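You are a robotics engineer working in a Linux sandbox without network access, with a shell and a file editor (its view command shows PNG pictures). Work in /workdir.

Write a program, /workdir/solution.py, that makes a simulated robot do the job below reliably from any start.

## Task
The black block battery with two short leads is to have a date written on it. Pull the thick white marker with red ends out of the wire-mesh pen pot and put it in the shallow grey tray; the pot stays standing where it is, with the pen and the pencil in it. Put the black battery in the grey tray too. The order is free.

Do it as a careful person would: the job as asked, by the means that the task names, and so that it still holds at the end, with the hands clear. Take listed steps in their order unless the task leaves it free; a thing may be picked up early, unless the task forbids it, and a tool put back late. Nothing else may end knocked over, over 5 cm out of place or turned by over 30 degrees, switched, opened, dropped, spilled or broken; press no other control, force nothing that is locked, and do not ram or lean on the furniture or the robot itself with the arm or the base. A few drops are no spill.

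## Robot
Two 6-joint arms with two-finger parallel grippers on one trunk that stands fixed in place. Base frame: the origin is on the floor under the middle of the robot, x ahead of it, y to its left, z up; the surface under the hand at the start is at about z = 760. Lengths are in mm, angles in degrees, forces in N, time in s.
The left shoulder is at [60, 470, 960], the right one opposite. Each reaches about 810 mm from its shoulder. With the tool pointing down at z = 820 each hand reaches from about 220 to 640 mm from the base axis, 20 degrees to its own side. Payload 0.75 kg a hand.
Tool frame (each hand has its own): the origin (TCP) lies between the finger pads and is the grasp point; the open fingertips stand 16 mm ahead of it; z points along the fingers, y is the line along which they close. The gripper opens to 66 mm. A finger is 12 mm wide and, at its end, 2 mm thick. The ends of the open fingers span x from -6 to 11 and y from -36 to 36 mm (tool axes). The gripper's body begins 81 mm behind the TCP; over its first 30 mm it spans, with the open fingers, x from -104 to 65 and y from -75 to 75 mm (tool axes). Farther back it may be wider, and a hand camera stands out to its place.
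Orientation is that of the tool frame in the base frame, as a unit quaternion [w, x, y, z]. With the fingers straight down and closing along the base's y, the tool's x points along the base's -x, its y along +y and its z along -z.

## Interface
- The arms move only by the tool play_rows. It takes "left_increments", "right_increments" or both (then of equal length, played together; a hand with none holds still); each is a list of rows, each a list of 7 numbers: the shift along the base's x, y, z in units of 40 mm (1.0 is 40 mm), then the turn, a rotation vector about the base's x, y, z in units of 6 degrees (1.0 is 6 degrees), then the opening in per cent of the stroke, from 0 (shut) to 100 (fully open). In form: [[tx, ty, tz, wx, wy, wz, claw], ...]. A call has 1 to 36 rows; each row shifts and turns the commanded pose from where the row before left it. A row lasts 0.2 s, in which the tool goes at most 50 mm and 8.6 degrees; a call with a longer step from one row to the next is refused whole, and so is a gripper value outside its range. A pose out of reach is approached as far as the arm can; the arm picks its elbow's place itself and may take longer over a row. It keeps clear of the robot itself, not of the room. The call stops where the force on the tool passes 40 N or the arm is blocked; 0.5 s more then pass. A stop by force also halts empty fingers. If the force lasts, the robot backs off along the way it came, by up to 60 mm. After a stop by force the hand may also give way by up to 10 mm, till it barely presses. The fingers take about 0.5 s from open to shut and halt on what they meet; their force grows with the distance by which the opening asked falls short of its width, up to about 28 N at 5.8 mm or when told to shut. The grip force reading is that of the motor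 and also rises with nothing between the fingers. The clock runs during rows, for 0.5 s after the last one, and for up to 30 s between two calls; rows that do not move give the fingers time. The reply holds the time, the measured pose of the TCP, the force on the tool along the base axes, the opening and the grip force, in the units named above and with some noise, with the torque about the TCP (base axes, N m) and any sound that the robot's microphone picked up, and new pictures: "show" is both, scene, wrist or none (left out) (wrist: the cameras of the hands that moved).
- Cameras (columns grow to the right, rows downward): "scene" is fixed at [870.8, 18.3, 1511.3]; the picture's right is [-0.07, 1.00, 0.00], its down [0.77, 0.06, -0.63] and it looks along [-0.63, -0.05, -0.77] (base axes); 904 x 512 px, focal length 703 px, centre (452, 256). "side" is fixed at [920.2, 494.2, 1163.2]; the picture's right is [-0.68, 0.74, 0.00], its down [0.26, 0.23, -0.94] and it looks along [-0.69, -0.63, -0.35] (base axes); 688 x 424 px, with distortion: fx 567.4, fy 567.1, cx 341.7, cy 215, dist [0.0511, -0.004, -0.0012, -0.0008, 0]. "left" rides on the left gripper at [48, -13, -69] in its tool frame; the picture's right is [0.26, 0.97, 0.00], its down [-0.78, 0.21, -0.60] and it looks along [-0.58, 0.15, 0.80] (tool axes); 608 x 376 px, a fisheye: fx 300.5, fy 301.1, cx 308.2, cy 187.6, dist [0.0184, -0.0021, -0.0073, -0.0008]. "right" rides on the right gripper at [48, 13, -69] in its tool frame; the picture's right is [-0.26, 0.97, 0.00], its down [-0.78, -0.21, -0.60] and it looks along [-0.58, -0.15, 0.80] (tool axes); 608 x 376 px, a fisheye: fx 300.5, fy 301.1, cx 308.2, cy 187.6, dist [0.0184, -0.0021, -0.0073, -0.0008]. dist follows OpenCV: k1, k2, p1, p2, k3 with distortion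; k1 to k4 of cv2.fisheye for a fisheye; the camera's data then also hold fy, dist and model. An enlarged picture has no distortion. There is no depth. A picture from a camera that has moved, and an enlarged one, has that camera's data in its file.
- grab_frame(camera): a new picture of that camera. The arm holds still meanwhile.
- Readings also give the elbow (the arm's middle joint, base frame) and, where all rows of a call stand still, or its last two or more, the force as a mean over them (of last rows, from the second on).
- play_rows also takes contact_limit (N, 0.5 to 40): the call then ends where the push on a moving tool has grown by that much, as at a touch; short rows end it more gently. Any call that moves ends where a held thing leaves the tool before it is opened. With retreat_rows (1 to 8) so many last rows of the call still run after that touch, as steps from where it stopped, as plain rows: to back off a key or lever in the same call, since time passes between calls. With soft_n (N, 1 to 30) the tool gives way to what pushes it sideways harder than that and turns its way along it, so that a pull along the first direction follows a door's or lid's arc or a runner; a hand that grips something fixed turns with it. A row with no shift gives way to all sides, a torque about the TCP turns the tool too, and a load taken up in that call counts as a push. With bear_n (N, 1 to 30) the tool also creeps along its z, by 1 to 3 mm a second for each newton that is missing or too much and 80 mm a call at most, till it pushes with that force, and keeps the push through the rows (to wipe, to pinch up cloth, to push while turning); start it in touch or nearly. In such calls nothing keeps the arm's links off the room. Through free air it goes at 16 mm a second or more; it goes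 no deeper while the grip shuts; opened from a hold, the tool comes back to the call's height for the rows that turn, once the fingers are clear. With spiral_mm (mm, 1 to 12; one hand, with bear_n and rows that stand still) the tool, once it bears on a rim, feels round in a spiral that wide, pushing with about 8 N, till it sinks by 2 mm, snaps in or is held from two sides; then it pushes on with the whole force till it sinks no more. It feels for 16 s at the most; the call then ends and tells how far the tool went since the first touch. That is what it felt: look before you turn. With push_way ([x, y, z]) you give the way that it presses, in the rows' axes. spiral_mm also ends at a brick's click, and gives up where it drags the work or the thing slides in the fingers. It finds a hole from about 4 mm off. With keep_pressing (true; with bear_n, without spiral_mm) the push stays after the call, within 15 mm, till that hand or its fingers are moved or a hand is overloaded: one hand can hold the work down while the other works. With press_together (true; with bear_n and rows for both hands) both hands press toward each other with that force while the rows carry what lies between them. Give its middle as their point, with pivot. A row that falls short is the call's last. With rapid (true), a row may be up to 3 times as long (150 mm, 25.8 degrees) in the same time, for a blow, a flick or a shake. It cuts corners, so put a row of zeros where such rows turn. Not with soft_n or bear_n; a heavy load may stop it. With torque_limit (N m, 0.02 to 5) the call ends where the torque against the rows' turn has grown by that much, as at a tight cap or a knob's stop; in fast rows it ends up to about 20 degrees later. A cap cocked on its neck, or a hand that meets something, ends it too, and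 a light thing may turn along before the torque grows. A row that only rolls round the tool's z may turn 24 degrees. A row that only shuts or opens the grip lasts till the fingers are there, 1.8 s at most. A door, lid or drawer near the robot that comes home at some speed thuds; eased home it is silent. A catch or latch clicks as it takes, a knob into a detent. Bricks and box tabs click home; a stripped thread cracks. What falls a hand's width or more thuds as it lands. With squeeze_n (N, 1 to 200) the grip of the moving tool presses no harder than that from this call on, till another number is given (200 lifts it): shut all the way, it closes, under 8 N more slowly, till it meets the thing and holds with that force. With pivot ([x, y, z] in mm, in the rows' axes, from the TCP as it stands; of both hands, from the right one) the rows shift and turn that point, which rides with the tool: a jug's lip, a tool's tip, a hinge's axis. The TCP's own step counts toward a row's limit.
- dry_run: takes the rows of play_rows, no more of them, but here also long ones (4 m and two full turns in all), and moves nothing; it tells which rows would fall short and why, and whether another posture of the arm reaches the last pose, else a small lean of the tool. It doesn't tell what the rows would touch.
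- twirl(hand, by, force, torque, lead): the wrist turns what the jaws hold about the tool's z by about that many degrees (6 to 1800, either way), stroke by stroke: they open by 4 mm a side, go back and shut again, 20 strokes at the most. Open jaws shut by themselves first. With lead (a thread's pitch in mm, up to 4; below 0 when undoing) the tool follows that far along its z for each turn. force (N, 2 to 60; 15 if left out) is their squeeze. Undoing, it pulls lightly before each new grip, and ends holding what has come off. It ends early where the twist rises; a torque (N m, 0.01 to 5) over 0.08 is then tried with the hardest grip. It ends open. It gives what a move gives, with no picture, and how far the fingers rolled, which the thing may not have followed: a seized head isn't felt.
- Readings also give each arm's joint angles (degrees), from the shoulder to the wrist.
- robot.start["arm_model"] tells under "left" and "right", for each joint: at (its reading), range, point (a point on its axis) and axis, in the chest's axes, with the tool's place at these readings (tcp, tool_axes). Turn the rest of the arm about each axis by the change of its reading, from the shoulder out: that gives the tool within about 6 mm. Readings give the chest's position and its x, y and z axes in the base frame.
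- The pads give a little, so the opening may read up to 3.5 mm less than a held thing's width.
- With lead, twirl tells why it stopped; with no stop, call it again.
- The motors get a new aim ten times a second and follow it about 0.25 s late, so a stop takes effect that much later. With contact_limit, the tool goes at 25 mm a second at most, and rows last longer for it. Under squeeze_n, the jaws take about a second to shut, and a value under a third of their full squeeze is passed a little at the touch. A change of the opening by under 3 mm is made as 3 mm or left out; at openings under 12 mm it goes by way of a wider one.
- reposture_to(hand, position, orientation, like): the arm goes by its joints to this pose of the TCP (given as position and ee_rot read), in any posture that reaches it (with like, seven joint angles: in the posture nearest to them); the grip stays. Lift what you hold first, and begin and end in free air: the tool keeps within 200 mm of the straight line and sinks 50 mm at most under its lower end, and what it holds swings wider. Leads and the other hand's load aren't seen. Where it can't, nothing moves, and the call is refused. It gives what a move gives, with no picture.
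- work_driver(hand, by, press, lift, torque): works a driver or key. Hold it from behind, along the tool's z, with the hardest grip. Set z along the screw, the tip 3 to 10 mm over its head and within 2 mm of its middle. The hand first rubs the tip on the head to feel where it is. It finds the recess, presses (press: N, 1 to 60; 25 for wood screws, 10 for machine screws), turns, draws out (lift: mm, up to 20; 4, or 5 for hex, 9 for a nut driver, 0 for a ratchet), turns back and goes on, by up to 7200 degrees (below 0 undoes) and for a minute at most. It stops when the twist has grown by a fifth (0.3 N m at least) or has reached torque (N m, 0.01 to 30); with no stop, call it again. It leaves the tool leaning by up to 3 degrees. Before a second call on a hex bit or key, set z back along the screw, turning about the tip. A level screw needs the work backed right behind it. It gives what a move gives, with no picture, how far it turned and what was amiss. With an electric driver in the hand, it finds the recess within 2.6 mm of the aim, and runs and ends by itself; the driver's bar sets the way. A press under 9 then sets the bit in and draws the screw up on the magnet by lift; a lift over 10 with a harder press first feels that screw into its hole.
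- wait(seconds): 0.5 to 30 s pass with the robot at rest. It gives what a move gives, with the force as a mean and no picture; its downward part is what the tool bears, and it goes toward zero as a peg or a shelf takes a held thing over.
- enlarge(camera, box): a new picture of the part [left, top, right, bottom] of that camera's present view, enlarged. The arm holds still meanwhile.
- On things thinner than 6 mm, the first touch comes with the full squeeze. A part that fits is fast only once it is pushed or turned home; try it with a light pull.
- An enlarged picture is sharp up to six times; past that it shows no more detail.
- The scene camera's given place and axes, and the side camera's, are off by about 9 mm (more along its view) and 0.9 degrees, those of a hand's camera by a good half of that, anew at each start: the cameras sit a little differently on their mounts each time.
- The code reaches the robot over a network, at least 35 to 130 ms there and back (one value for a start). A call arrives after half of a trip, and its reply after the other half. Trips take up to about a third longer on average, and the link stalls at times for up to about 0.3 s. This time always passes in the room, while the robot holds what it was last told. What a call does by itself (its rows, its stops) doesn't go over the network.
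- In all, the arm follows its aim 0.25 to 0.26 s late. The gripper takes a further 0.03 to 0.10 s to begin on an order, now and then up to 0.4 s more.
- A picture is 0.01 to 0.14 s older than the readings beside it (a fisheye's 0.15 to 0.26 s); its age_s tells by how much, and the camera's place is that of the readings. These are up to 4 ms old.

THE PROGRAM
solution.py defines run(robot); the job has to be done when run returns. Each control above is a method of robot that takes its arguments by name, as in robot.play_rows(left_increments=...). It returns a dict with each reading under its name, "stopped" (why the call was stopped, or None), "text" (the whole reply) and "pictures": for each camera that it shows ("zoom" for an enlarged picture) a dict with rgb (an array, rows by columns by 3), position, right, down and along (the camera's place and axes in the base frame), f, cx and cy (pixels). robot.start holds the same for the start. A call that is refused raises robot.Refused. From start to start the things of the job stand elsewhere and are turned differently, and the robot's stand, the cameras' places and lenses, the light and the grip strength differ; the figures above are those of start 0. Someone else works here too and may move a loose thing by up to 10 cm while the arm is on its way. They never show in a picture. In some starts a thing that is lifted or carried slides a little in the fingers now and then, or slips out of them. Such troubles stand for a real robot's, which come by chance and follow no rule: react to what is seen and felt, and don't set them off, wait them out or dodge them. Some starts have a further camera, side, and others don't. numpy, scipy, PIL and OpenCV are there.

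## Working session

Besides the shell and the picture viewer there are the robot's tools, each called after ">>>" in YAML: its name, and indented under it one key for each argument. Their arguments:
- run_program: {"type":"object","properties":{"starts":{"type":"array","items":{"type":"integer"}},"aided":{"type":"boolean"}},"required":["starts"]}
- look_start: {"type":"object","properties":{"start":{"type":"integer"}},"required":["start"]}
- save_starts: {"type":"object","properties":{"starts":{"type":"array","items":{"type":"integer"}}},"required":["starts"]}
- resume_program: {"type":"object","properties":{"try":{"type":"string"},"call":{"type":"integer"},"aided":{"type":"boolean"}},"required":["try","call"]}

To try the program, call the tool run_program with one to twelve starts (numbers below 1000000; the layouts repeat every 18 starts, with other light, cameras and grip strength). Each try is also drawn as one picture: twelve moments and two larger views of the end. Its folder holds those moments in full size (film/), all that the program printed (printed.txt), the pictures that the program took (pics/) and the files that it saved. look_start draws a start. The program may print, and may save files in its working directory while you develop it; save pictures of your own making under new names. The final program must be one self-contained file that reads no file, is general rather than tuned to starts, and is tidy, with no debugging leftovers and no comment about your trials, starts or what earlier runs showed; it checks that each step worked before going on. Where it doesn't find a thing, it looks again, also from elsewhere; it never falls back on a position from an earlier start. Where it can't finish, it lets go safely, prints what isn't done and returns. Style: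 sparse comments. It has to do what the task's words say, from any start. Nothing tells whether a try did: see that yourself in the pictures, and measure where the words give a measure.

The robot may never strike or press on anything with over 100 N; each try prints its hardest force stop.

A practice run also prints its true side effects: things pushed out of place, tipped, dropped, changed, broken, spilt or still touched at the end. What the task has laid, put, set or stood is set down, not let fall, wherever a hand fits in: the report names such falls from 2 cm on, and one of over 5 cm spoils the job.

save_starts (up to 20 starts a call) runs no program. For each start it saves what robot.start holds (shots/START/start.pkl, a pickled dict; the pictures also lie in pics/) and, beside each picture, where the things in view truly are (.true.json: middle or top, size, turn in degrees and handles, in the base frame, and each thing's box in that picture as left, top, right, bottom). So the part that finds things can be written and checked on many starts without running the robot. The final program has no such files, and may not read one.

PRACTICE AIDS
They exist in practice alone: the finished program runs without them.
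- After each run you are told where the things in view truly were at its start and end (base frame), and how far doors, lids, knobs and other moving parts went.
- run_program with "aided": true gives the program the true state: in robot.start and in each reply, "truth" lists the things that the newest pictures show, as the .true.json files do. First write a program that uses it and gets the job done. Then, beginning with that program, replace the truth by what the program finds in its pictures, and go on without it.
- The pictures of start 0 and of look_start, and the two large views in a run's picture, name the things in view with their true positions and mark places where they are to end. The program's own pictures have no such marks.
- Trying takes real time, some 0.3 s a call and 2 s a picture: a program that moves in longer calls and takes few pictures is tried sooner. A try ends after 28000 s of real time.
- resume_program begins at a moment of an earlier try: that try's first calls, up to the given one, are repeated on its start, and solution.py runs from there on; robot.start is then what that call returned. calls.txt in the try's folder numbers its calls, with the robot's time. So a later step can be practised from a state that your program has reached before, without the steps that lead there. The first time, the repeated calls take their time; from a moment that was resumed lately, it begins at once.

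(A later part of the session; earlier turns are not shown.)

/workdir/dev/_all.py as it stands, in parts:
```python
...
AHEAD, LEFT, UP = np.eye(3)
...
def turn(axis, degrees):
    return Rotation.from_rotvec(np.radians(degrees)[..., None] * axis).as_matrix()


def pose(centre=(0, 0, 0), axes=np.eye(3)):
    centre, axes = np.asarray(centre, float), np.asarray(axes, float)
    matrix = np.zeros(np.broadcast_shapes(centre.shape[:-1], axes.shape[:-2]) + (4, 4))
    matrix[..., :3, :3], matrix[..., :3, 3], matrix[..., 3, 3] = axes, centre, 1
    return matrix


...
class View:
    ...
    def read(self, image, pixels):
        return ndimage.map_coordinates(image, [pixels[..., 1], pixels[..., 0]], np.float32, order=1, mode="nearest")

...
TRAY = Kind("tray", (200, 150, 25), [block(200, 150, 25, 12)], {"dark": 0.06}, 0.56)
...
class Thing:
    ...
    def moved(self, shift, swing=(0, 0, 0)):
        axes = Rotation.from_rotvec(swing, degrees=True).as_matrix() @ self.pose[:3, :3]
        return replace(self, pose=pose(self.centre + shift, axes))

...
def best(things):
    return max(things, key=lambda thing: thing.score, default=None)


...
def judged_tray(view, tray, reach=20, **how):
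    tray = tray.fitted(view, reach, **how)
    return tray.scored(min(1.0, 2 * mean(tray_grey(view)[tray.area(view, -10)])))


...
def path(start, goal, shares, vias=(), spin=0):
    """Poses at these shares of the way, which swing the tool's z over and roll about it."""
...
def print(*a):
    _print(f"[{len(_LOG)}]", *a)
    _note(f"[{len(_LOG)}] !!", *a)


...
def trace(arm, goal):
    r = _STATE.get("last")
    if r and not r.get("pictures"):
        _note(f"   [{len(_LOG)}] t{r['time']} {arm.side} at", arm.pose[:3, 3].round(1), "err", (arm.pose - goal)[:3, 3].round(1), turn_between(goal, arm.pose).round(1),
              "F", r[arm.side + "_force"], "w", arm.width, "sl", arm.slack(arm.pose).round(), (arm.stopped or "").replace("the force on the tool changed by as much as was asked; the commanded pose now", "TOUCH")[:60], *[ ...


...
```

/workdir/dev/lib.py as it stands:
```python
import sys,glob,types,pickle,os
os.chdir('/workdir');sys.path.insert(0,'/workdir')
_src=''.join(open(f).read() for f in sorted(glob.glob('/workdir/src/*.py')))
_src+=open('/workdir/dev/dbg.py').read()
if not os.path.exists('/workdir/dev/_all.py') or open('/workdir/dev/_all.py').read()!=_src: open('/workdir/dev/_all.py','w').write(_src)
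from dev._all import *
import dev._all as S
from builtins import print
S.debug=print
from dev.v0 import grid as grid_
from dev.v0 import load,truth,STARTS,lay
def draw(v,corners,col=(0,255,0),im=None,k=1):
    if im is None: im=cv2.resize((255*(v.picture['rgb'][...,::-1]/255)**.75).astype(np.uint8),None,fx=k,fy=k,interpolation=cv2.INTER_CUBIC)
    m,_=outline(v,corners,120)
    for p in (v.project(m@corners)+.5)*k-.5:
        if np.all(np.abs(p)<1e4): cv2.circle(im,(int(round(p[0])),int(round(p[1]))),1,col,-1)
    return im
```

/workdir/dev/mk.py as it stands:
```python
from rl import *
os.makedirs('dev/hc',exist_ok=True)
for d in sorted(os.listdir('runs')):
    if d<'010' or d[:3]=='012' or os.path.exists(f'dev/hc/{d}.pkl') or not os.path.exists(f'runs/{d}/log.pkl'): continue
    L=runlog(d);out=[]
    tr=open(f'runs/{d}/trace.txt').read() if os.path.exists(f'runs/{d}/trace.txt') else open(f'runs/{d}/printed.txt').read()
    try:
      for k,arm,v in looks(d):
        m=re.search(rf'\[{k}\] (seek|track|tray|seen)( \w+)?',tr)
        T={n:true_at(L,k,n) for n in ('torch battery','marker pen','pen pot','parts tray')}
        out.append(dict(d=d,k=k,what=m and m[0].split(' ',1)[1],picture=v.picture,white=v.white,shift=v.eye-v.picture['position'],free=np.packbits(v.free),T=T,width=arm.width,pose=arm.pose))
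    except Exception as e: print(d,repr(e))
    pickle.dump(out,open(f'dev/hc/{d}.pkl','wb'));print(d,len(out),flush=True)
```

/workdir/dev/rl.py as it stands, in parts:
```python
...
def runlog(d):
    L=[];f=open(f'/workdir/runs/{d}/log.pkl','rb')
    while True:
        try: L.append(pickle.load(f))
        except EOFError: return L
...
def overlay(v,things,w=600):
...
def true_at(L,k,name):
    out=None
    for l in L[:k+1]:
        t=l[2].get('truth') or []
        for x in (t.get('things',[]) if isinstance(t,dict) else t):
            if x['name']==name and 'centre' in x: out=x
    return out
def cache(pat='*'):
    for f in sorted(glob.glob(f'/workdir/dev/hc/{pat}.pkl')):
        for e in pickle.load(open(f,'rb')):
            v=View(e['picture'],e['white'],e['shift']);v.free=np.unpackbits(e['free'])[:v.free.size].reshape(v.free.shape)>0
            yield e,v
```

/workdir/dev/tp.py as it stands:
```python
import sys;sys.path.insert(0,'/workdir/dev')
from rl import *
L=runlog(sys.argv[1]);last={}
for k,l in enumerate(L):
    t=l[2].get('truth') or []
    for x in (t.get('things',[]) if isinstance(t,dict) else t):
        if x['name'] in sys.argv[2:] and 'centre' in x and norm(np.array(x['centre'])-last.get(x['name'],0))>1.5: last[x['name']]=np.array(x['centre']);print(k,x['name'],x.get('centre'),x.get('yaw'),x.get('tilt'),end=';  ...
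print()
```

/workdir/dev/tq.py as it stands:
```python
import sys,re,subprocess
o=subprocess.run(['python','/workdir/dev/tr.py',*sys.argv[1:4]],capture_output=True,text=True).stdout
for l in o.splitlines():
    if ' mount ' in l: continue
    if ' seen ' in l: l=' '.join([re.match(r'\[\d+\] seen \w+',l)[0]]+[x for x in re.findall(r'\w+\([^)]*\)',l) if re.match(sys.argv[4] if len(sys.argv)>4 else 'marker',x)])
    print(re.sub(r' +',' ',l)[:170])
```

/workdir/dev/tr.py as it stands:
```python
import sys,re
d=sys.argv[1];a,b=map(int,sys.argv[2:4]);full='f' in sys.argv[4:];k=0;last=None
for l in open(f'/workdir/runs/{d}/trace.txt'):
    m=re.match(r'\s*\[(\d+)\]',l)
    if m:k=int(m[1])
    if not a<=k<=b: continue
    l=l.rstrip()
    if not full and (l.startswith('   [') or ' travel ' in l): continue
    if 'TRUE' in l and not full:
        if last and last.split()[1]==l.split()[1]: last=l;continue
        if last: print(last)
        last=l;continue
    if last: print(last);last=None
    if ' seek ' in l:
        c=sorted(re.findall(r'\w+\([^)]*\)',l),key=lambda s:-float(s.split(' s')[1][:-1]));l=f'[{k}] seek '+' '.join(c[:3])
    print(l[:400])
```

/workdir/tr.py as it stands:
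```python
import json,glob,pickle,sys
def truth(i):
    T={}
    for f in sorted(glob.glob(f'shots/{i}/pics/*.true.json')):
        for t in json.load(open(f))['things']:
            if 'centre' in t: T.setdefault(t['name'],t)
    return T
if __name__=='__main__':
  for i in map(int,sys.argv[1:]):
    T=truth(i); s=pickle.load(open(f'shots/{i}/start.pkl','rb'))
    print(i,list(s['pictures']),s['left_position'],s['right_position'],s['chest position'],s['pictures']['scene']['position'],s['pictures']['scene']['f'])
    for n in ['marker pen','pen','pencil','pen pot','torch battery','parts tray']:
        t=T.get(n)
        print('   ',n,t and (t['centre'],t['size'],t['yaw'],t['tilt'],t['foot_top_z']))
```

>>> run_program:
  starts: [216,217,218,212,220,221,222,223]
  aided: true

```text
start 216: the program ran to its end; ended at 197 s after 96 calls; force stops 0; side effects: pot of pens marker4 was dropped, not set down; marker pen was let fall 14 cm into its place; picture: runs/019_start216/film.png
truly, at the start (base frame, mm): marker pen middle [472.0, -34.0, 831.0], turned 17.0 degrees; parts tray top [439.0, 168.0, 764.0], turned 7.0 degrees; torch battery middle [502.0, -193.0, 770.0], turned -14.0 degrees; pen middle [469.0, -78.0, 835.0], turned 92.0 degrees; pencil middle [498.0, -66.0, 849.0], turned 151.0 degrees; pen pot middle [470.0, -50.0, 809.0], turned -90.0 degrees; parts tray middle [439.0, 168.0, 772.0], turned 7.0 degrees; torch reflector middle [661.0, -207.0, 777.0], turned -58.0 degrees; phone middle [651.0, -14.0, 764.0], turned -78.0 degrees; volume knob middle [608.0, 64.0, 771.0], turned to 70.0 degrees (shut 0.0, open 270.0); red clip jaw middle [680.0, -129.0, 767.0], turned to -0.0 degrees (shut 0.0, open 14.0); red clip middle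 [679.0, -129.0, 764.0], turned 164.0 degrees; bass knob middle [604.0, 83.0, 771.0], turned to -0.0 degrees (shut -135.0, open 135.0); black lamp wire middle [689.0, -187.0, 782.0]; stylus middle [570.0, -351.0, 764.0], turned 75.0 degrees; treble knob middle [599.0, 102.0, 771.0], turned to 50.0 degrees (shut -135.0, open 135.0)
truly, at the end (base frame, mm): marker pen middle [416.0, 194.0, 772.0], turned -176.0 degrees; parts tray top [439.0, 168.0, 764.0], turned 7.0 degrees; torch battery middle [421.0, 148.0, 774.0], turned 89.0 degrees; sponge middle [420.0, 650.0, 776.0]; stylus middle [570.0, -351.0, 764.0], turned 75.0 degrees; block battery middle [555.0, -529.0, 768.0], turned 82.0 degrees; rechargeable cell middle [605.0, 542.0, 771.0], turned -91.0 degrees; rechargeable cell middle [605.0, 610.0, 771.0], turned -95.0 degrees; pen middle [469.0, -78.0, 835.0], turned 92.0 degrees; pencil middle [498.0, -66.0, 849.0], turned 151.0 degrees; cell tester sliding contact middle [640.0, 445.0, 790.0], slid to 0.0 (shut 0.0, open 12.0); glass fuse middle [556.0, -610.0, 763.0], turned -75.0 degrees; cell tray middle [635.0, 575.0, 767.0], turned -90.0 degrees
truly, parts that move: volume knob turns from 0 (shut) to 270 (open) degrees: 70 at the start, 70 to 70 on the way, 70 at the end; red clip jaw turns from 0 (shut) to 14 (open) degrees: -0 at the start, -0 to -0 on the way, -0 at the end; bass knob turns from -135 (shut) to 135 (open) degrees: -0 at the start, -0 to -0 on the way, -0 at the end; treble knob turns from -135 (shut) to 135 (open) degrees: 50 at the start, 50 to 50 on the way, 50 at the end; cell tester sliding contact slides from 0 (shut) to 12 (open) mm: 0 at the start, 0 to 0 on the way, 0 at the end; pocket torch switch slides from 0 (shut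) to 6 (open) mm: -0 at the start, -0 to -0 on the way, -0 at the end
[12] Trying again: the battery is not before the fingers
[88] Trying again: the marker has slipped out of the fingers
[96] Both lie in the tray.

start 217: the program ran to its end; ended at 287 s after 131 calls; force stops 0; side effects: none; picture: runs/019_start217/film.png
truly, at the start (base frame, mm): marker pen middle [522.0, 16.0, 831.0], turned 17.0 degrees; parts tray top [451.0, 217.0, 764.0], turned -99.0 degrees; torch battery middle [449.0, -176.0, 770.0], turned 107.0 degrees; pen middle [519.0, -28.0, 835.0], turned 92.0 degrees; pencil middle [548.0, -16.0, 849.0], turned 151.0 degrees; pen pot middle [520.0, 0.0, 809.0], turned -90.0 degrees; parts tray middle [451.0, 217.0, 772.0], turned -99.0 degrees; stylus middle [620.0, -301.0, 764.0], turned 75.0 degrees
truly, at the end (base frame, mm): marker pen middle [425.0, 235.0, 774.0], turned -93.0 degrees; parts tray top [450.0, 218.0, 764.0], turned -99.0 degrees; torch battery middle [469.0, 237.0, 774.0], turned 177.0 degrees; block battery middle [605.0, -479.0, 768.0], turned 82.0 degrees; stylus middle [620.0, -301.0, 764.0], turned 75.0 degrees
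truly, parts that move: red clip jaw turns from 0 (shut) to 14 (open) degrees: -0 at the start, -0 to -0 on the way, -0 at the end; torch slide switch slides from 0 (shut) to 4 (open) mm: 0 at the start, 0 to 0 on the way, 0 at the end; volume knob turns from 0 (shut) to 270 (open) degrees: 70 at the start, 70 to 70 on the way, 70 at the end; bass knob turns from -135 (shut) to 135 (open) degrees: -0 at the start, -0 to -0 on the way, -0 at the end; treble knob turns from -135 (shut) to 135 (open) degrees: 50 at the start, 50 to 50 on the way, 50 at the end; pocket torch switch slides from 0 (shut) to 6 (open) mm: -0 at the start, -0 to -0 on the way, -0 at the end; cell tester sliding contact slides from 0 (shut) to 12 (open) mm: 0 at the start, 0 to 0 on the way, 0 at the end
[11] Trying again: the battery is not before the fingers
[89] Trying again: the marker has slipped out of the fingers
[131] Both lie in the tray.

start 218: the program ran to its end; ended at 470 s after 234 calls; force stops 0; side effects: pot of pens marker4 was dropped, not set down; marker pen was let fall 16 cm into its place; picture: runs/019_start218/film.png
truly, at the start (base frame, mm): marker pen middle [472.0, -34.0, 831.0], turned 17.0 degrees; parts tray top [389.0, 122.0, 764.0], turned -102.0 degrees; torch battery middle [385.0, -205.0, 770.0], turned 159.0 degrees; pen middle [469.0, -78.0, 835.0], turned 92.0 degrees; pencil middle [498.0, -66.0, 849.0], turned 151.0 degrees; parts tray middle [389.0, 122.0, 772.0], turned -102.0 degrees; pen pot middle [470.0, -50.0, 809.0], turned -90.0 degrees; stylus middle [570.0, -351.0, 764.0], turned 75.0 degrees; torch tail cap middle [620.0, 270.0, 844.0], turned -90.0 degrees; treble knob middle [599.0, 102.0, 771.0], turned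 to 50.0 degrees (shut -135.0, open 135.0); bass knob middle [604.0, 83.0, 771.0], turned to -0.0 degrees (shut -135.0, open 135.0); pocket torch switch middle [605.0, 270.0, 802.0], slid to -0.0 (shut 0.0, open 6.0); torch reflector middle [661.0, -207.0, 777.0], turned -58.0 degrees; volume knob middle [608.0, 64.0, 771.0], turned to 70.0 degrees (shut 0.0, open 270.0); pocket torch middle [620.0, 270.0, 798.0], turned -90.0 degrees; red clip jaw middle [680.0, -129.0, 767.0], turned to -0.0 degrees (shut 0.0, open 14.0)
truly, at the end (base frame, mm): marker pen middle [612.0, 40.0, 768.0], turned 178.0 degrees; parts tray top [389.0, 119.0, 764.0], turned -101.0 degrees; torch battery middle [370.0, 83.0, 774.0], turned -99.0 degrees; sponge middle [420.0, 650.0, 776.0]; block battery middle [555.0, -529.0, 768.0], turned 82.0 degrees; stylus middle [570.0, -351.0, 764.0], turned 75.0 degrees; glass fuse middle [556.0, -610.0, 763.0], turned -75.0 degrees; rechargeable cell middle [605.0, 542.0, 771.0], turned -91.0 degrees; cell tester sliding contact middle [640.0, 445.0, 790.0], slid to 0.0 (shut 0.0, open 12.0); torch tail cap middle [620.0, 270.0, 844.0], turned -90.0 degrees; red probe middle [612.0, -566.0, 765.0], turned 90.0 degrees; rechargeable cell middle [605.0, 610.0, 771.0], turned -95.0 degrees; pocket torch switch middle [605.0, 270.0, 802.0], slid to -0.0 (shut 0.0, open 6.0); circuit board middle [655.0, -445.0, 767.0], turned -84.0 degrees; cell tray middle [635.0, 575.0, 767.0], turned -90.0 degrees; cell tester middle [660.0, 405.0, 776.0], turned -90.0 degrees
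truly, parts that move: treble knob turns from -135 (shut) to 135 (open) degrees: 50 at the start, 50 to 50 on the way, 50 at the end; bass knob turns from -135 (shut) to 135 (open) degrees: -0 at the start, -0 to -0 on the way, -0 at the end; pocket torch switch slides from 0 (shut) to 6 (open) mm: -0 at the start, -0 to -0 on the way, -0 at the end; volume knob turns from 0 (shut) to 270 (open) degrees: 70 at the start, 70 to 70.7 on the way, 70.7 at the end; red clip jaw turns from 0 (shut) to 14 (open) degrees: -0 at the start, -0 to -0 on the way, -0 at the end; cell tester sliding contact slides from 0 (shut) to 12 (open) mm: 0 at the start, 0 to 0 on the way, 0 at the end; phone power button slides from 0 (shut) to 0 (open) mm: -0 at the start, -0 to -0 on the way, -0 at the end; phone volume down button slides from 0 (shut) to 0 (open) mm: -0 at the start, -0 to -0 on the way, -0 at the end
[52] Trying again: the marker has slipped out of the fingers
[62] Trying again: the marker is not where it was seen
[69] Trying again: the marker is not where it was seen
[84] Trying again: the fingers did not close on the marker
[105] Trying again: the fingers did not close on the marker
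[116] Trying again: the marker is not where it was seen
[132] Trying again: the fingers did not close on the marker
[143] Trying again: the marker is not where it was seen
[173] Trying again: the marker is not where it was seen
[202] Trying again: the marker is not where it was seen
[233] Trying again: the marker is not where it was seen
[234] Not done: the tray does not hold the marker.

start 212: the program ran to its end; ended at 188 s after 84 calls; force stops 0; side effects: none; picture: runs/019_start212/film.png
truly, at the start (base frame, mm): marker pen middle [422.0, -83.0, 831.0], turned 17.0 degrees; parts tray top [410.0, 135.0, 764.0], turned -50.0 degrees; torch battery middle [390.0, -196.0, 770.0], turned -157.0 degrees; pen middle [419.0, -128.0, 835.0], turned 92.0 degrees; pencil middle [448.0, -116.0, 849.0], turned 151.0 degrees; parts tray middle [410.0, 135.0, 772.0], turned -50.0 degrees; pen pot middle [420.0, -100.0, 809.0], turned -90.0 degrees; torch tail cap middle [570.0, 220.0, 844.0], turned -90.0 degrees; pocket torch switch middle [555.0, 220.0, 802.0], slid to -0.0 (shut 0.0, open 6.0); treble knob middle [549.0, 52.0, 771.0], turned to 50.0 degrees (shut -135.0, open 135.0); pocket torch middle [570.0, 220.0, 798.0], turned -90.0 degrees; bass knob middle [554.0, 33.0, 771.0], turned to -0.0 degrees (shut -135.0, open 135.0); volume knob middle [558.0, 14.0, 771.0], turned to 70.0 degrees (shut 0.0, open 270.0); amplifier middle [607.0, 45.0, 770.0], turned 102.0 degrees; phone middle [601.0, -64.0, 764.0], turned -78.0 degrees; amplifier power plug middle [663.0, 81.0, 770.0], turned 102.0 degrees
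truly, at the end (base frame, mm): marker pen middle [429.0, 143.0, 774.0], turned -39.0 degrees; parts tray top [401.0, 132.0, 764.0], turned -49.0 degrees; torch battery middle [413.0, 78.0, 774.0], turned -141.0 degrees; sponge middle [370.0, 600.0, 776.0]; rechargeable cell middle [555.0, 560.0, 771.0], turned -95.0 degrees; rechargeable cell middle [555.0, 492.0, 771.0], turned -91.0 degrees; cell tray middle [585.0, 525.0, 767.0], turned -90.0 degrees; cell tester sliding contact middle [590.0, 395.0, 790.0], slid to 0.0 (shut 0.0, open 12.0); rechargeable cell middle [611.0, 560.0, 771.0], turned -87.0 degrees; rechargeable cell middle [611.0, 492.0, 771.0], turned -83.0 degrees; cell tester middle [610.0, 355.0, 776.0], turned -90.0 degrees
truly, parts that move: pocket torch switch slides from 0 (shut) to 6 (open) mm: -0 at the start, -0 to -0 on the way, -0 at the end; treble knob turns from -135 (shut) to 135 (open) degrees: 50 at the start, 50 to 50 on the way, 50 at the end; bass knob turns from -135 (shut) to 135 (open) degrees: -0 at the start, -0 to -0 on the way, -0 at the end; volume knob turns from 0 (shut) to 270 (open) degrees: 70 at the start, 70 to 70 on the way, 70 at the end; cell tester sliding contact slides from 0 (shut) to 12 (open) mm: 0 at the start, 0 to 0 on the way, 0 at the end; red clip jaw turns from 0 (shut) to 14 (open) degrees: -0 at the start, -0 to -0 on the way, -0 at the end; phone power button slides from 0 (shut) to 0 (open) mm: -0 at the start, -0 to -0 on the way, -0 at the end
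[45] Trying again: the marker has slipped out of the fingers
[84] Both lie in the tray.

start 220: the program ran to its end; ended at 176 s after 85 calls; force stops 0; side effects: none; picture: runs/019_start220/film.png
truly, at the start (base frame, mm): marker pen middle [422.0, -83.0, 831.0], turned 17.0 degrees; parts tray top [391.0, 143.0, 764.0], turned 167.0 degrees; torch battery middle [452.0, -188.0, 770.0], turned -140.0 degrees; pen middle [419.0, -128.0, 835.0], turned 92.0 degrees; pencil middle [448.0, -116.0, 849.0], turned 151.0 degrees; parts tray middle [391.0, 143.0, 772.0], turned 167.0 degrees; torch tail cap middle [570.0, 220.0, 844.0], turned -90.0 degrees; pen pot middle [420.0, -100.0, 809.0], turned -90.0 degrees; pocket torch switch middle [555.0, 220.0, 802.0], slid to -0.0 (shut 0.0, open 6.0); pocket torch middle [570.0, 220.0, 798.0], turned -90.0 degrees; treble knob middle [549.0, 52.0, 771.0], turned to 50.0 degrees (shut -135.0, open 135.0); bass knob middle [554.0, 33.0, 771.0], turned to -0.0 degrees (shut -135.0, open 135.0); volume knob middle [558.0, 14.0, 771.0], turned to 70.0 degrees (shut 0.0, open 270.0); amplifier middle [607.0, 45.0, 770.0], turned 102.0 degrees; torch reflector middle [611.0, -257.0, 777.0], turned -58.0 degrees; cell tester sliding contact middle [590.0, 395.0, 790.0], slid to 0.0 (shut 0.0, open 12.0)
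truly, at the end (base frame, mm): marker pen middle [394.0, 162.0, 772.0], turned -23.0 degrees; parts tray top [387.0, 141.0, 764.0], turned 168.0 degrees; torch battery middle [355.0, 127.0, 774.0], turned -102.0 degrees; sponge middle [370.0, 600.0, 776.0]; block battery middle [505.0, -579.0, 768.0], turned 82.0 degrees; stylus middle [520.0, -401.0, 764.0], turned 75.0 degrees; rechargeable cell middle [555.0, 560.0, 771.0], turned -95.0 degrees; rechargeable cell middle [555.0, 492.0, 771.0], turned -91.0 degrees; cell tray middle [585.0, 525.0, 767.0], turned -90.0 degrees; cell tester sliding contact middle [590.0, 395.0, 790.0], slid to 0.0 (shut 0.0, open 12.0); circuit board middle [605.0, -495.0, 767.0], turned -84.0 degrees; rechargeable cell middle [611.0, 560.0, 771.0], turned -87.0 degrees; rechargeable cell middle [611.0, 492.0, 771.0], turned -83.0 degrees; red probe middle [562.0, -616.0, 765.0], turned 90.0 degrees; pen middle [419.0, -130.0, 835.0], turned 95.0 degrees; pencil middle [447.0, -118.0, 849.0], turned 150.0 degrees
truly, parts that move: pocket torch switch slides from 0 (shut) to 6 (open) mm: -0 at the start, -0 to -0 on the way, -0 at the end; treble knob turns from -135 (shut) to 135 (open) degrees: 50 at the start, 50 to 50 on the way, 50 at the end; bass knob turns from -135 (shut) to 135 (open) degrees: -0 at the start, -0 to -0 on the way, -0 at the end; volume knob turns from 0 (shut) to 270 (open) degrees: 70 at the start, 70 to 70 on the way, 70 at the end; cell tester sliding contact slides from 0 (shut) to 12 (open) mm: 0 at the start, 0 to 0 on the way, 0 at the end; red clip jaw turns from 0 (shut) to 14 (open) degrees: -0 at the start, -0 to -0 on the way, -0 at the end
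[45] Trying again: the marker has slipped out of the fingers
[85] Both lie in the tray.

start 221: the program ran to its end; ended at 159 s after 74 calls; force stops 0; side effects: none; picture: runs/019_start221/film.png
truly, at the start (base frame, mm): marker pen middle [422.0, -83.0, 831.0], turned 17.0 degrees; parts tray top [331.0, 86.0, 764.0], turned 174.0 degrees; torch battery middle [446.0, -185.0, 770.0], turned -150.0 degrees; pen middle [419.0, -128.0, 835.0], turned 92.0 degrees; pencil middle [448.0, -116.0, 849.0], turned 151.0 degrees; parts tray middle [331.0, 86.0, 772.0], turned 174.0 degrees; pen pot middle [420.0, -100.0, 809.0], turned -90.0 degrees; torch tail cap middle [570.0, 220.0, 844.0], turned -90.0 degrees; treble knob middle [549.0, 52.0, 771.0], turned to 50.0 degrees (shut -135.0, open 135.0); pocket torch middle [570.0, 220.0, 798.0], turned -90.0 degrees; bass knob middle [554.0, 33.0, 771.0], turned to -0.0 degrees (shut -135.0, open 135.0); volume knob middle [558.0, 14.0, 771.0], turned to 70.0 degrees (shut 0.0, open 270.0); amplifier middle [607.0, 45.0, 770.0], turned 102.0 degrees; phone middle [601.0, -64.0, 764.0], turned -78.0 degrees; torch reflector middle [611.0, -257.0, 777.0], turned -58.0 degrees; red clip jaw middle [630.0, -179.0, 767.0], turned to -0.0 degrees (shut 0.0, open 14.0)
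truly, at the end (base frame, mm): marker pen middle [294.0, 47.0, 774.0], turned -163.0 degrees; parts tray top [330.0, 81.0, 764.0], turned 173.0 degrees; torch battery middle [333.0, 105.0, 774.0], turned -105.0 degrees; sponge middle [370.0, 600.0, 776.0]; stylus middle [520.0, -401.0, 764.0], turned 75.0 degrees; block battery middle [505.0, -579.0, 768.0], turned 82.0 degrees; rechargeable cell middle [555.0, 492.0, 771.0], turned -91.0 degrees; rechargeable cell middle [555.0, 560.0, 771.0], turned -95.0 degrees; cell tester sliding contact middle [590.0, 395.0, 790.0], slid to 0.0 (shut 0.0, open 12.0); cell tray middle [585.0, 525.0, 767.0], turned -90.0 degrees; torch tail cap middle [570.0, 220.0, 844.0], turned -90.0 degrees; rechargeable cell middle [611.0, 492.0, 771.0], turned -83.0 degrees; circuit board middle [605.0, -495.0, 767.0], turned -84.0 degrees; pen middle [419.0, -128.0, 835.0], turned 92.0 degrees; rechargeable cell middle [611.0, 560.0, 771.0], turned -87.0 degrees; cell tester middle [610.0, 355.0, 776.0], turned -90.0 degrees
truly, parts that move: treble knob turns from -135 (shut) to 135 (open) degrees: 50 at the start, 50 to 50 on the way, 50 at the end; bass knob turns from -135 (shut) to 135 (open) degrees: -0 at the start, -0 to -0 on the way, -0 at the end; volume knob turns from 0 (shut) to 270 (open) degrees: 70 at the start, 70 to 70 on the way, 70 at the end; red clip jaw turns from 0 (shut) to 14 (open) degrees: -0 at the start, -0 to -0 on the way, -0 at the end; cell tester sliding contact slides from 0 (shut) to 12 (open) mm: 0 at the start, 0 to 0 on the way, 0 at the end
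[10] Trying again: the battery is not before the fingers
[74] Both lie in the tray.

start 222: the program ran to its end; ended at 772 s after 337 calls; force stops 0; side effects: pot of pens pen1 was pushed out of place; picture: runs/019_start222/film.png
truly, at the start (base frame, mm): marker pen middle [472.0, 16.0, 831.0], turned 17.0 degrees; parts tray top [387.0, 215.0, 764.0], turned -58.0 degrees; torch battery middle [435.0, -149.0, 770.0], turned -129.0 degrees; parts tray middle [387.0, 215.0, 772.0], turned -58.0 degrees; pen middle [469.0, -28.0, 835.0], turned 92.0 degrees; pencil middle [498.0, -16.0, 849.0], turned 151.0 degrees; pen pot middle [470.0, 0.0, 809.0], turned -90.0 degrees; torch tail cap middle [620.0, 320.0, 844.0], turned -90.0 degrees; pocket torch switch middle [605.0, 320.0, 802.0], slid to -0.0 (shut 0.0, open 6.0); treble knob middle [599.0, 152.0, 771.0], turned to 50.0 degrees (shut -135.0, open 135.0); bass knob middle [604.0, 133.0, 771.0], turned to -0.0 degrees (shut -135.0, open 135.0); pocket torch middle [620.0, 320.0, 798.0], turned -90.0 degrees; volume knob middle [608.0, 114.0, 771.0], turned to 70.0 degrees (shut 0.0, open 270.0); amplifier middle [657.0, 145.0, 770.0], turned 102.0 degrees; amplifier power plug middle [713.0, 181.0, 770.0], turned 102.0 degrees; stylus middle [570.0, -301.0, 764.0], turned 75.0 degrees
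truly, at the end (base frame, mm): marker pen middle [308.0, -59.0, 769.0], turned 83.0 degrees; parts tray top [387.0, 215.0, 764.0], turned -58.0 degrees; torch battery middle [384.0, 223.0, 774.0], turned 29.0 degrees; block battery middle [555.0, -479.0, 768.0], turned 82.0 degrees; stylus middle [570.0, -301.0, 764.0], turned 75.0 degrees; red probe middle [612.0, -516.0, 765.0], turned 90.0 degrees; sponge middle [420.0, 700.0, 776.0]; circuit board middle [655.0, -395.0, 767.0], turned -84.0 degrees
truly, parts that move: pocket torch switch slides from 0 (shut) to 6 (open) mm: -0 at the start, -0 to -0 on the way, -0 at the end; treble knob turns from -135 (shut) to 135 (open) degrees: 50 at the start, 50 to 50 on the way, 50 at the end; bass knob turns from -135 (shut) to 135 (open) degrees: -0 at the start, -0 to -0 on the way, -0 at the end; volume knob turns from 0 (shut) to 270 (open) degrees: 70 at the start, 70 to 70 on the way, 70 at the end; red clip jaw turns from 0 (shut) to 14 (open) degrees: -0 at the start, -0 to -0 on the way, -0 at the end; small black clip jaw turns from 0 (shut) to 14 (open) degrees: -0 at the start, -0 to -0 on the way, -0 at the end
[73] Trying again: the marker has slipped out of the fingers
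[337] Not done: the tray does not hold the marker.

start 223: the program ran to its end; ended at 294 s after 157 calls; force stops 0; side effects: pot of pens marker4 on the floor; pot of pens marker4 was dropped, not set down; picture: runs/019_start223/film.png
truly, at the start (base frame, mm): marker pen middle [472.0, 66.0, 831.0], turned 17.0 degrees; parts tray top [434.0, 201.0, 764.0], turned 176.0 degrees; torch battery middle [481.0, -175.0, 770.0], turned 175.0 degrees; pen middle [469.0, 22.0, 835.0], turned 92.0 degrees; pencil middle [498.0, 34.0, 849.0], turned 151.0 degrees; pen pot middle [470.0, 50.0, 809.0], turned -90.0 degrees; parts tray middle [434.0, 201.0, 772.0], turned 176.0 degrees; stylus middle [570.0, -251.0, 764.0], turned 75.0 degrees; torch reflector middle [661.0, -107.0, 777.0], turned -58.0 degrees; treble knob middle [599.0, 202.0, 771.0], turned to 50.0 degrees (shut -135.0, open 135.0); black lamp wire middle [689.0, -87.0, 782.0]; bass knob middle [604.0, 183.0, 771.0], turned to -0.0 degrees (shut -135.0, open 135.0); volume knob middle [608.0, 164.0, 771.0], turned to 70.0 degrees (shut 0.0, open 270.0); red clip jaw middle [680.0, -29.0, 767.0], turned to -0.0 degrees (shut 0.0, open 14.0); yellow lamp wire middle [695.0, -97.0, 779.0]; red lamp wire middle [698.0, -100.0, 781.0]
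truly, at the end (base frame, mm): parts tray top [434.0, 201.0, 764.0], turned 176.0 degrees; torch battery middle [393.0, 197.0, 774.0], turned 79.0 degrees; block battery middle [555.0, -429.0, 768.0], turned 82.0 degrees; torch tail cap middle [620.0, 370.0, 844.0], turned -90.0 degrees; stylus middle [570.0, -251.0, 764.0], turned 75.0 degrees; pocket torch switch middle [605.0, 370.0, 802.0], slid to -0.0 (shut 0.0, open 6.0); rechargeable cell middle [605.0, 642.0, 771.0], turned -91.0 degrees; cell tester sliding contact middle [640.0, 545.0, 790.0], slid to 0.0 (shut 0.0, open 12.0); glass fuse middle [556.0, -510.0, 763.0], turned -75.0 degrees; pocket torch middle [620.0, 370.0, 798.0], turned -90.0 degrees; rechargeable cell middle [605.0, 710.0, 771.0], turned -95.0 degrees; cell tester middle [660.0, 505.0, 776.0], turned -90.0 degrees; parts tray middle [434.0, 201.0, 772.0], turned 176.0 degrees
truly, parts that move: treble knob turns from -135 (shut) to 135 (open) degrees: 50 at the start, 50 to 50 on the way, 50 at the end; bass knob turns from -135 (shut) to 135 (open) degrees: -0 at the start, -0 to -0 on the way, -0 at the end; volume knob turns from 0 (shut) to 270 (open) degrees: 70 at the start, 70 to 70 on the way, 70 at the end; red clip jaw turns from 0 (shut) to 14 (open) degrees: -0 at the start, -0 to -0 on the way, -0 at the end; pocket torch switch slides from 0 (shut) to 6 (open) mm: -0 at the start, -0 to -0 on the way, -0 at the end; torch slide switch slides from 0 (shut) to 4 (open) mm: 0 at the start, 0 to 0 on the way, 0 at the end; phone power button slides from 0 (shut) to 0 (open) mm: -0 at the start, -0 to -0 on the way, -0 at the end; cell tester sliding contact slides from 0 (shut) to 12 (open) mm: 0 at the start, 0 to 0 on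 the way, 0 at the end
[14] Trying again: the battery is not before the fingers
[105] Trying again: the marker has slipped out of the fingers
[157] Not done: the tray does not hold the marker.
```

```bash
cd /workdir && python dev/tq.py 019_start216 84 100 'marker|battery|tray' | cut -c1-200; echo; python dev/tq.py 019_start222 50 125 'marker|pot' | grep -v "^ *\[[0-9]*\] t[0-9]" | cut -c1-200; python dev/tp.py 019_start222 pen pencil
```

```text
 TRUE marker pen [473. -36. 950.] yaw -19.0 tilt 90
INJECT 3 998.4
 TRUE marker pen [416. 194. 772.] yaw -176.0 tilt 145
 TRUE torch battery [421. 148. 774.] yaw 89.0 tilt 0
[88] !! Trying again: the marker has slipped out of the fingers
[96] seen scene tray(431,172,772 yaw7 el-0 s1.00) battery(420,145,770 yaw88 el-0 s1.11) marker(410,195,778 yaw3 el0 s0.82)
[96] !! Both lie in the tray.

[50] above 3.9
 TRUE torch battery [384. 222. 775.] yaw 29.0 tilt 2
[58] seen scene marker(460,11,834 yaw-38 el90 s1.00) pot(456,-5,809 yaw1 el0 s0.78)
[58] plan left cost 20 67 relay [458. 17. 879.] z [ 0.31 -0.84 -0.44] y [-0.94 -0.34 0. ]
[60] seek marker(467,12,827 yaw-21 el90 s1.00) marker(449,63,792 yaw-35 el90 s0.19) marker(515,63,844 yaw-25 el90 s0.00)
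[60] plan left cost 24 69 relay [465. 18. 880.] z [ 0.31 -0.84 -0.44] y [-0.94 -0.34 0. ]
[63] track marker(467,13,835 yaw-34 el90 s0.98) [0.1 1.6 3.4] [0. 0. 0.]
[63] miss [ 0.1 -1.1 36.9]
[65] track marker(468,13,832 yaw-3 el90 s1.00) [0.8 0.1 0.9] [-0. 0. -0.]
[65] miss [ 2.4 -0.8 -0.9]
[66] width 15.7
 TRUE marker pen [472. 12. 957.] yaw -12.0 tilt 91
INJECT 2 998.7
 TRUE marker pen [423. -70. 770.] yaw 152.0 tilt 90
[73] !! Trying again: the marker has slipped out of the fingers
[81] seen scene pot(456,-5,809 yaw1 el0 s0.82) marker(408,-75,770 yaw-28 el-2 s0.93)
[81] plan right cost 54 101 relay [399. -73. 791.] z [ 0.48 0.04 -0.88] y [0.44 0.85 0.28]
[83] seek marker(424,-75,758 yaw-34 el-2 s0.88) marker(670,-142,766 yaw135 el2 s0.25) marker(599,-157,790 yaw96 el-10 s0.00)
[83] plan right cost 58 103 relay [414. -72. 791.] z [ 0.57 -0.1 -0.82] y [0.53 0.8 0.28]
[86] track marker(425,-70,776 yaw-33 el-2 s0.89) [0.9 5.8 5. ] [0. 0. 0.5]
[86] miss [ 0.3 7.2 36.2]
[88] track marker(424,-69,773 yaw-33 el-2 s0.89) [-1.1 0.6 2.1] [0.3 0.5 0.2]
[88] miss [ 0.4 1.2 -2.7]
[90] touch -0.0 rise 3.7
 TRUE marker pen [427. -64. 770.] yaw 152.0 tilt 76
[91] width 15.4
 TRUE marker pen [301. 18. 818.] yaw -103.0 tilt 75
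[95] goal [300. 10. 783.] [300. 20. 769.] z [-0.04 0.6 -0.8 ] 27.0
 TRUE marker pen [294. 18. 770.] yaw -103.0 tilt 75
[99] above 7.4
 TRUE marker pen [293. 16. 770.] yaw -103.0 tilt 72
[107] seen scene pot(456,-5,809 yaw-0 el0 s0.81) marker(280,9,777 yaw75 el1 s1.30)
[107] plan left cost 5 50 relay [281. 14. 788.] z [-0.07 -0.27 -0.96] y [-0.97 0.25 0. ]
[109] seek marker(296,19,768 yaw76 el3 s0.91)
[109] plan left cost 2 49 relay [297. 23. 783.] z [-0.03 -0.14 -0.99] y [-0.97 0.24 0. ]
[112] track marker(294,18,772 yaw76 el3 s0.94) [-2.4 -1. 0.6] [ 0.5 -0.1 -0.5]
[112] miss [ 3.4 2.4 39. ]
[115] track marker(293,17,773 yaw76 el2 s0.93) [-0.6 -0.9 1.2] [-0.4 0.2 0. ]
[115] miss [ 3. -0.7 -2.7]
[116] touch 4.5 rise 6.0
[117] width 15.4
 TRUE marker pen [348. -44. 818.] yaw -28.0 tilt 59
[121] goal [342. -40. 777.] [345. -42. 772.] z [ 0.16 -0.09 -0.98] 29.0
0 pen [469.0, -28.0, 835.0] 92.0 97; 0 pencil [498.0, -16.0, 849.0] 151.0 96; 73 pen [459.0, 6.0, 823.0] -96.0 57; 
```

View /workdir/runs/019_start222/film.png

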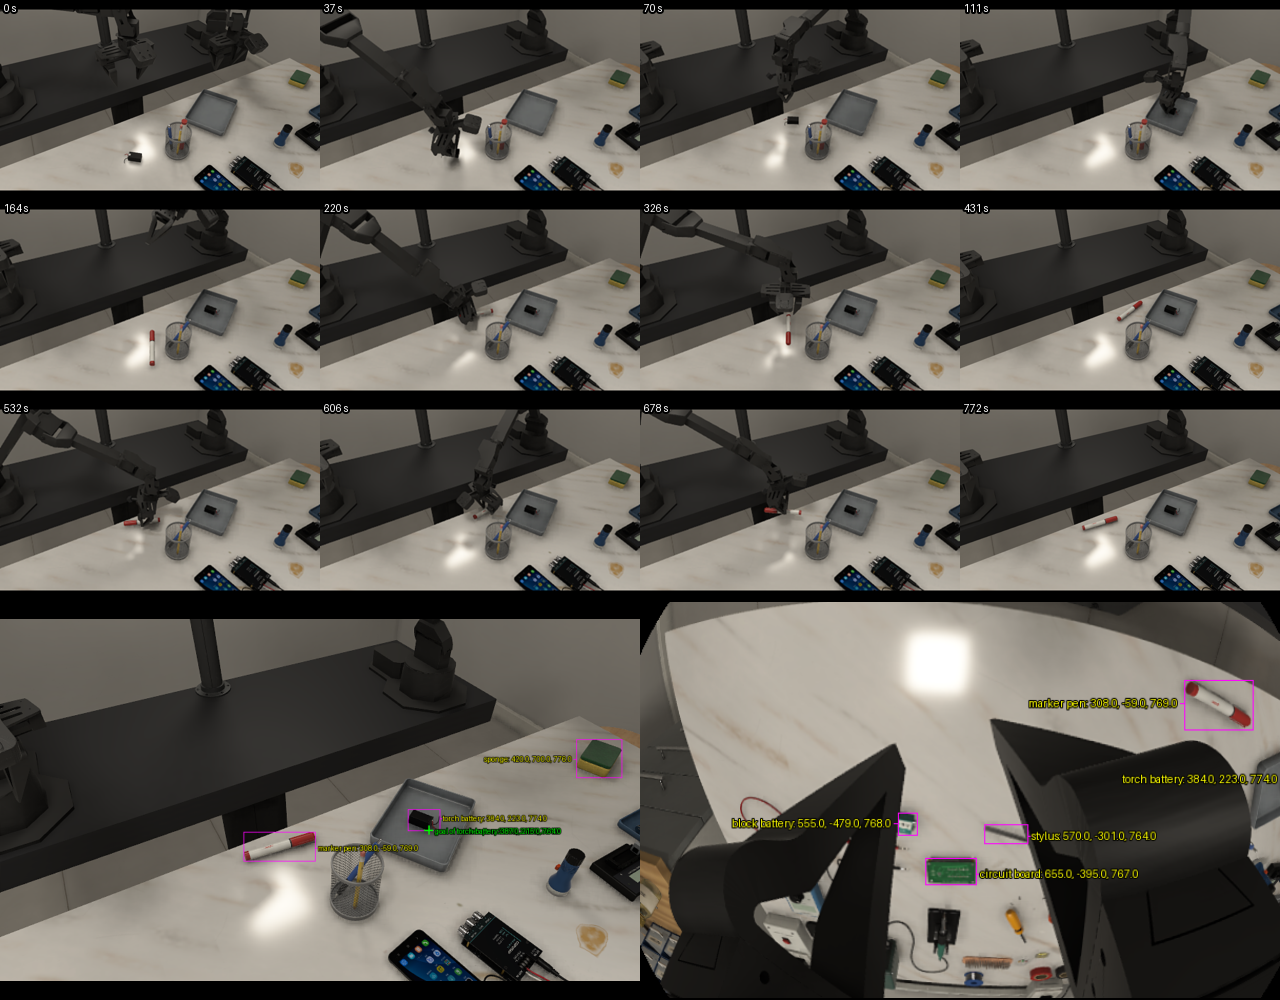

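```bash
cd /workdir && python dev/tq.py 019_start222 26 59 'battery|tray|pot' | cut -c1-200; grep "TRUE \(torch\|parts\)" runs/019_start222/trace.txt | tail -12;  grep "plan " runs/019_start222/trace.txt | cut -c1-60
```

```text
[30] seen scene pot(456,-5,809 yaw-0 el0 s0.78) tray(372,218,772 yaw121 el-0 s0.75) battery(299,-15,770 yaw58 el-0 s1.26)
[30] plan left cost 0 6 tray [301. -12. 779.] z [ 0. 0. -1.] y [-0.85 0.53 0. ]
[32] seek battery(323,-8,767 yaw59 el0 s0.97) battery(518,-171,773 yaw13 el0 s0.36) battery(516,-171,774 yaw10 el-0 s0.34)
[32] plan left cost 0 5 tray [324. -6. 779.] z [ 0. 0. -1.] y [-0.86 0.52 0. ]
[35] track battery(322,-5,763 yaw58 el1 s0.94) [-0.5 3.2 -7.2] [-1.4 -4.9 -0.9]
[35] miss [-2.2 1.2 48.4]
[37] track battery(322,-5,773 yaw58 el-1 s0.88) [-0.8 0.5 2.7] [-4.3 -5.7 0.5]
[37] miss [ 0.2 2.3 -3.7]
[38] touch 6.6 rise 7.6
 TRUE torch battery [325. -24. 770.] yaw -121.0 tilt 0
[39] width 21.0
 TRUE torch battery [381. 231. 825.] yaw 30.0 tilt 2
[45] tray tray(399,220,770 yaw120 el-0 s0.69) [ 4.9 -8.1 -2.8] [-0. -0.5 -0.7]
[45] goal [375. 207. 781.] [378. 208. 774.] z [ 0. 0. -1.] 60.0
 TRUE torch battery [388. 219. 775.] yaw 29.0 tilt 2
[50] above 3.9
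 TRUE torch battery [384. 222. 775.] yaw 29.0 tilt 2
[58] seen scene pot(456,-5,809 yaw1 el0 s0.78) tray(372,218,772 yaw121 el-0 s0.73) battery(360,214,770 yaw27 el-0 s1.04)
[58] plan left cost 20 67 relay [458. 17. 879.] z [ 0.31 -0.84 -0.44] y [-0.94 -0.34 0. ]
      TRUE torch battery [323. -23. 771.] yaw -121.0 tilt 1
      TRUE torch battery [325. -24. 770.] yaw -121.0 tilt 0
      TRUE torch battery [318. -13. 783.] yaw -121.0 tilt 3
      TRUE torch battery [326. -26. 816.] yaw -121.0 tilt 0
      TRUE torch battery [289.  93. 835.] yaw 131.0 tilt 5
      TRUE torch battery [380. 223. 839.] yaw 30.0 tilt 5
      TRUE torch battery [381. 231. 825.] yaw 30.0 tilt 2
      TRUE torch battery [386. 225. 823.] yaw 30.0 tilt 2
      TRUE torch battery [386. 221. 813.] yaw 29.0 tilt 2
      TRUE torch battery [388. 220. 799.] yaw 29.0 tilt 2
      TRUE torch battery [388. 219. 775.] yaw 29.0 tilt 2
      TRUE torch battery [384. 222. 775.] yaw 29.0 tilt 2
[5] plan right cost 11 58 relay [ 417. -144.  781.] z [ 0.18
[7] plan right cost 11 56 relay [ 438. -136.  781.] z [ 0.19
[30] plan left cost 0 6 tray [301. -12. 779.] z [ 0.  0. -1.
[32] plan left cost 0 5 tray [324.  -6. 779.] z [ 0.  0. -1.
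[58] plan left cost 20 67 relay [458.  17. 879.] z [ 0.31 -0
[60] plan left cost 24 69 relay [465.  18. 880.] z [ 0.31 -0
[81] plan right cost 54 101 relay [399. -73. 791.] z [ 0.48 
[83] plan right cost 58 103 relay [414. -72. 791.] z [ 0.57 
[107] plan left cost 5 50 relay [281.  14. 788.] z [-0.07 -0
[109] plan left cost 2 49 relay [297.  23. 783.] z [-0.03 -0
[136] plan right cost 1 48 relay [328. -49. 776.] z [ 0.  0.
[138] plan right cost 2 47 relay [345. -48. 782.] z [ 0.  0.
[163] plan right cost 5 54 relay [297. -15. 788.] z [ 0.2  -
[165] plan right cost 13 59 relay [305. -11. 784.] z [ 0.18 
[194] plan left cost 4 54 relay [286.  68. 782.] z [-0.04  0
[196] plan left cost 6 51 relay [310.  69. 780.] z [-0.04  0
[224] plan right cost 2 52 relay [293. -54. 789.] z [-0.05 -
[226] plan right cost 2 50 relay [309. -44. 782.] z [-0.06 -
[255] plan left cost 2 53 relay [283.  57. 789.] z [-0.02  0
[257] plan left cost 2 47 relay [300.  63. 780.] z [-0.02  0
[285] plan right cost 7 54 relay [286. -50. 793.] z [ 0.16  
[287] plan right cost 5 50 relay [301. -42. 781.] z [ 0.18  
[311] plan left cost 5 55 relay [276.  63. 782.] z [-0.04  0
[314] plan left cost 2 47 relay [300.  63. 781.] z [-0.03  0
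```

```bash
cd /workdir/dev && OMP_NUM_THREADS=1 python mk.py >/dev/null; cat > e12.py <<'EOF'
from rl import *
# planned against true place in the tray
rows=[]
for d in sorted(os.listdir('runs')):
    if d<sys.argv[1] or not os.path.exists(f'runs/{d}/trace.txt'): continue
    tr=open(f'runs/{d}/trace.txt').read();L=runlog(d)
    for m in re.finditer(r'\[(\d+)\] tray tray\((-?\d+),(-?\d+),(-?\d+) yaw(-?\d+) el\S+ s([\d.]+)\)[^\n]*\n(?:\[\d+\] tray [^\n]*\n)*\[\d+\] goal \[[^\]]*\] \[([^\]]*)\](?:.|\n)*?\[(\d+)\] above',tr):
        k,x,y,z,yaw=map(int,m.groups()[:5]);s=float(m[6]);g=np.array(m[7].split(),float);k2=int(m[8])+3
        w=L[k][2];wd=min(w['left_gripper_width'],w['right_gripper_width']);name='torch battery' if wd>18.5 else 'marker pen'
        T,B=true_at(L,k2,'parts tray'),true_at(L,k2,name)
        if not B or not T: continue
        c=np.array(B['centre'],float)
        if name[0]=='t': c=c+turn(UP,B['yaw'])@[-8,-5,0]
        err=(c-T['centre'])[:2]-(g[:2]-(x,y));rows.append((d,k,name[:6],s,err.round(),round(norm(err))))
a=np.array([r[5] for r in rows]);print(len(a),np.percentile(a,[10,50,75,90,100]))
for r in rows:
    if r[5]>11: print(*r)
EOF
python e12.py 015
```

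```text
78 [ 3.    8.   11.75 15.3  34.  ]
015_start16 39 marker 0.75 [20. 14.] 24
015_start69 26 torch  1.0 [-8.  9.] 12
015_start95 23 torch  0.34 [-12.  -5.] 13
016_start16 94 marker 0.33 [22. 15.] 27
016_start202 21 torch  1.0 [ 4. 13.] 13
016_start203 75 marker 0.75 [-29.   2.] 29
016_start205 98 marker 0.83 [-12.   4.] 13
017_start203 55 marker 0.8 [-13.   0.] 13
017_start205 49 torch  0.74 [  1. -22.] 22
017_start206 68 torch  0.94 [-11.   7.] 13
018_start214 99 marker 0.39 [ 7. 14.] 16
018_start215 22 torch  0.69 [13.  3.] 13
018_start217 114 marker 0.95 [-12. -11.] 16
019_start217 118 marker 0.94 [-2. 12.] 12
019_start218 22 torch  0.85 [ 7. 12.] 14
019_start220 19 torch  0.91 [11. 11.] 15
019_start221 32 torch  0.62 [12.  9.] 15
019_start221 62 marker 0.69 [-33. -10.] 34
019_start222 45 torch  0.69 [13. 12.] 18
019_start223 74 torch  1.0 [-8.  9.] 12
```

```bash
cd /workdir/dev && cat > t11.py <<'EOF'
from rl import *
ims=[]
for d,k in [('019_start222',45),('019_start221',32),('019_start221',62),('016_start203',75),('017_start205',49),('016_start16',94)]:
    tr=open(f'runs/{d}/trace.txt').read();m=re.search(rf'\[{k}\] tray tray\((-?\d+),(-?\d+),(-?\d+) yaw(-?\d+) el(\S+) s([\d.]+)\)',tr);x,y,z,yaw,el,s=map(float,m.groups())
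    for e,v in cache(d):
        if e['k']==k:
            t=Thing(TRAY,pose([x,y,z],turn(UP,yaw)));t=best(judged_tray(v,t.moved(dz*UP),6,spread=(3,3,8,3,3,1),least_seen=.25) for dz in(-8,0,8))
            im=overlay(v,[t],608);cv2.putText(im,f"{d[-3:]}:{k} {s} {t.score:.2f}",(5,360),0,.6,(0,255,0),2);ims.append(im)
cv2.imwrite('v/t.png',np.vstack([np.hstack(ims[i:i+3]) for i in range(0,len(ims),3)]))
EOF
python t11.py; cd ..; python dev/tq.py 019_start221 56 74 'marker|battery|tray' | cut -c1-150
```

```text
 TRUE marker pen [308. 60. 822.] yaw -174.0 tilt 103
[62] tray tray(331,80,768 yaw-6 el-1 s0.69) [-8.5 -7.5 -4.1] [ 0.1 0.8 -0. ]
[62] goal [372. 62. 785.] [328. 56. 774.] z [-0.37 -0.05 -0.93] 30.0
 TRUE marker pen [300. 49. 774.] yaw -171.0 tilt 103
[66] above -0.1
 TRUE marker pen [294. 47. 774.] yaw -163.0 tilt 96
 TRUE torch battery [333. 105. 774.] yaw -105.0 tilt 0
 TRUE parts tray [330. 81. 772.] yaw 173.0 tilt 0
[74] seen scene tray(318,87,772 yaw-6 el0 s0.97) battery(311,125,770 yaw73 el0 s1.18) marker(280,53,772 yaw19 el-2 s1.05)
[74] !! Both lie in the tray.
```

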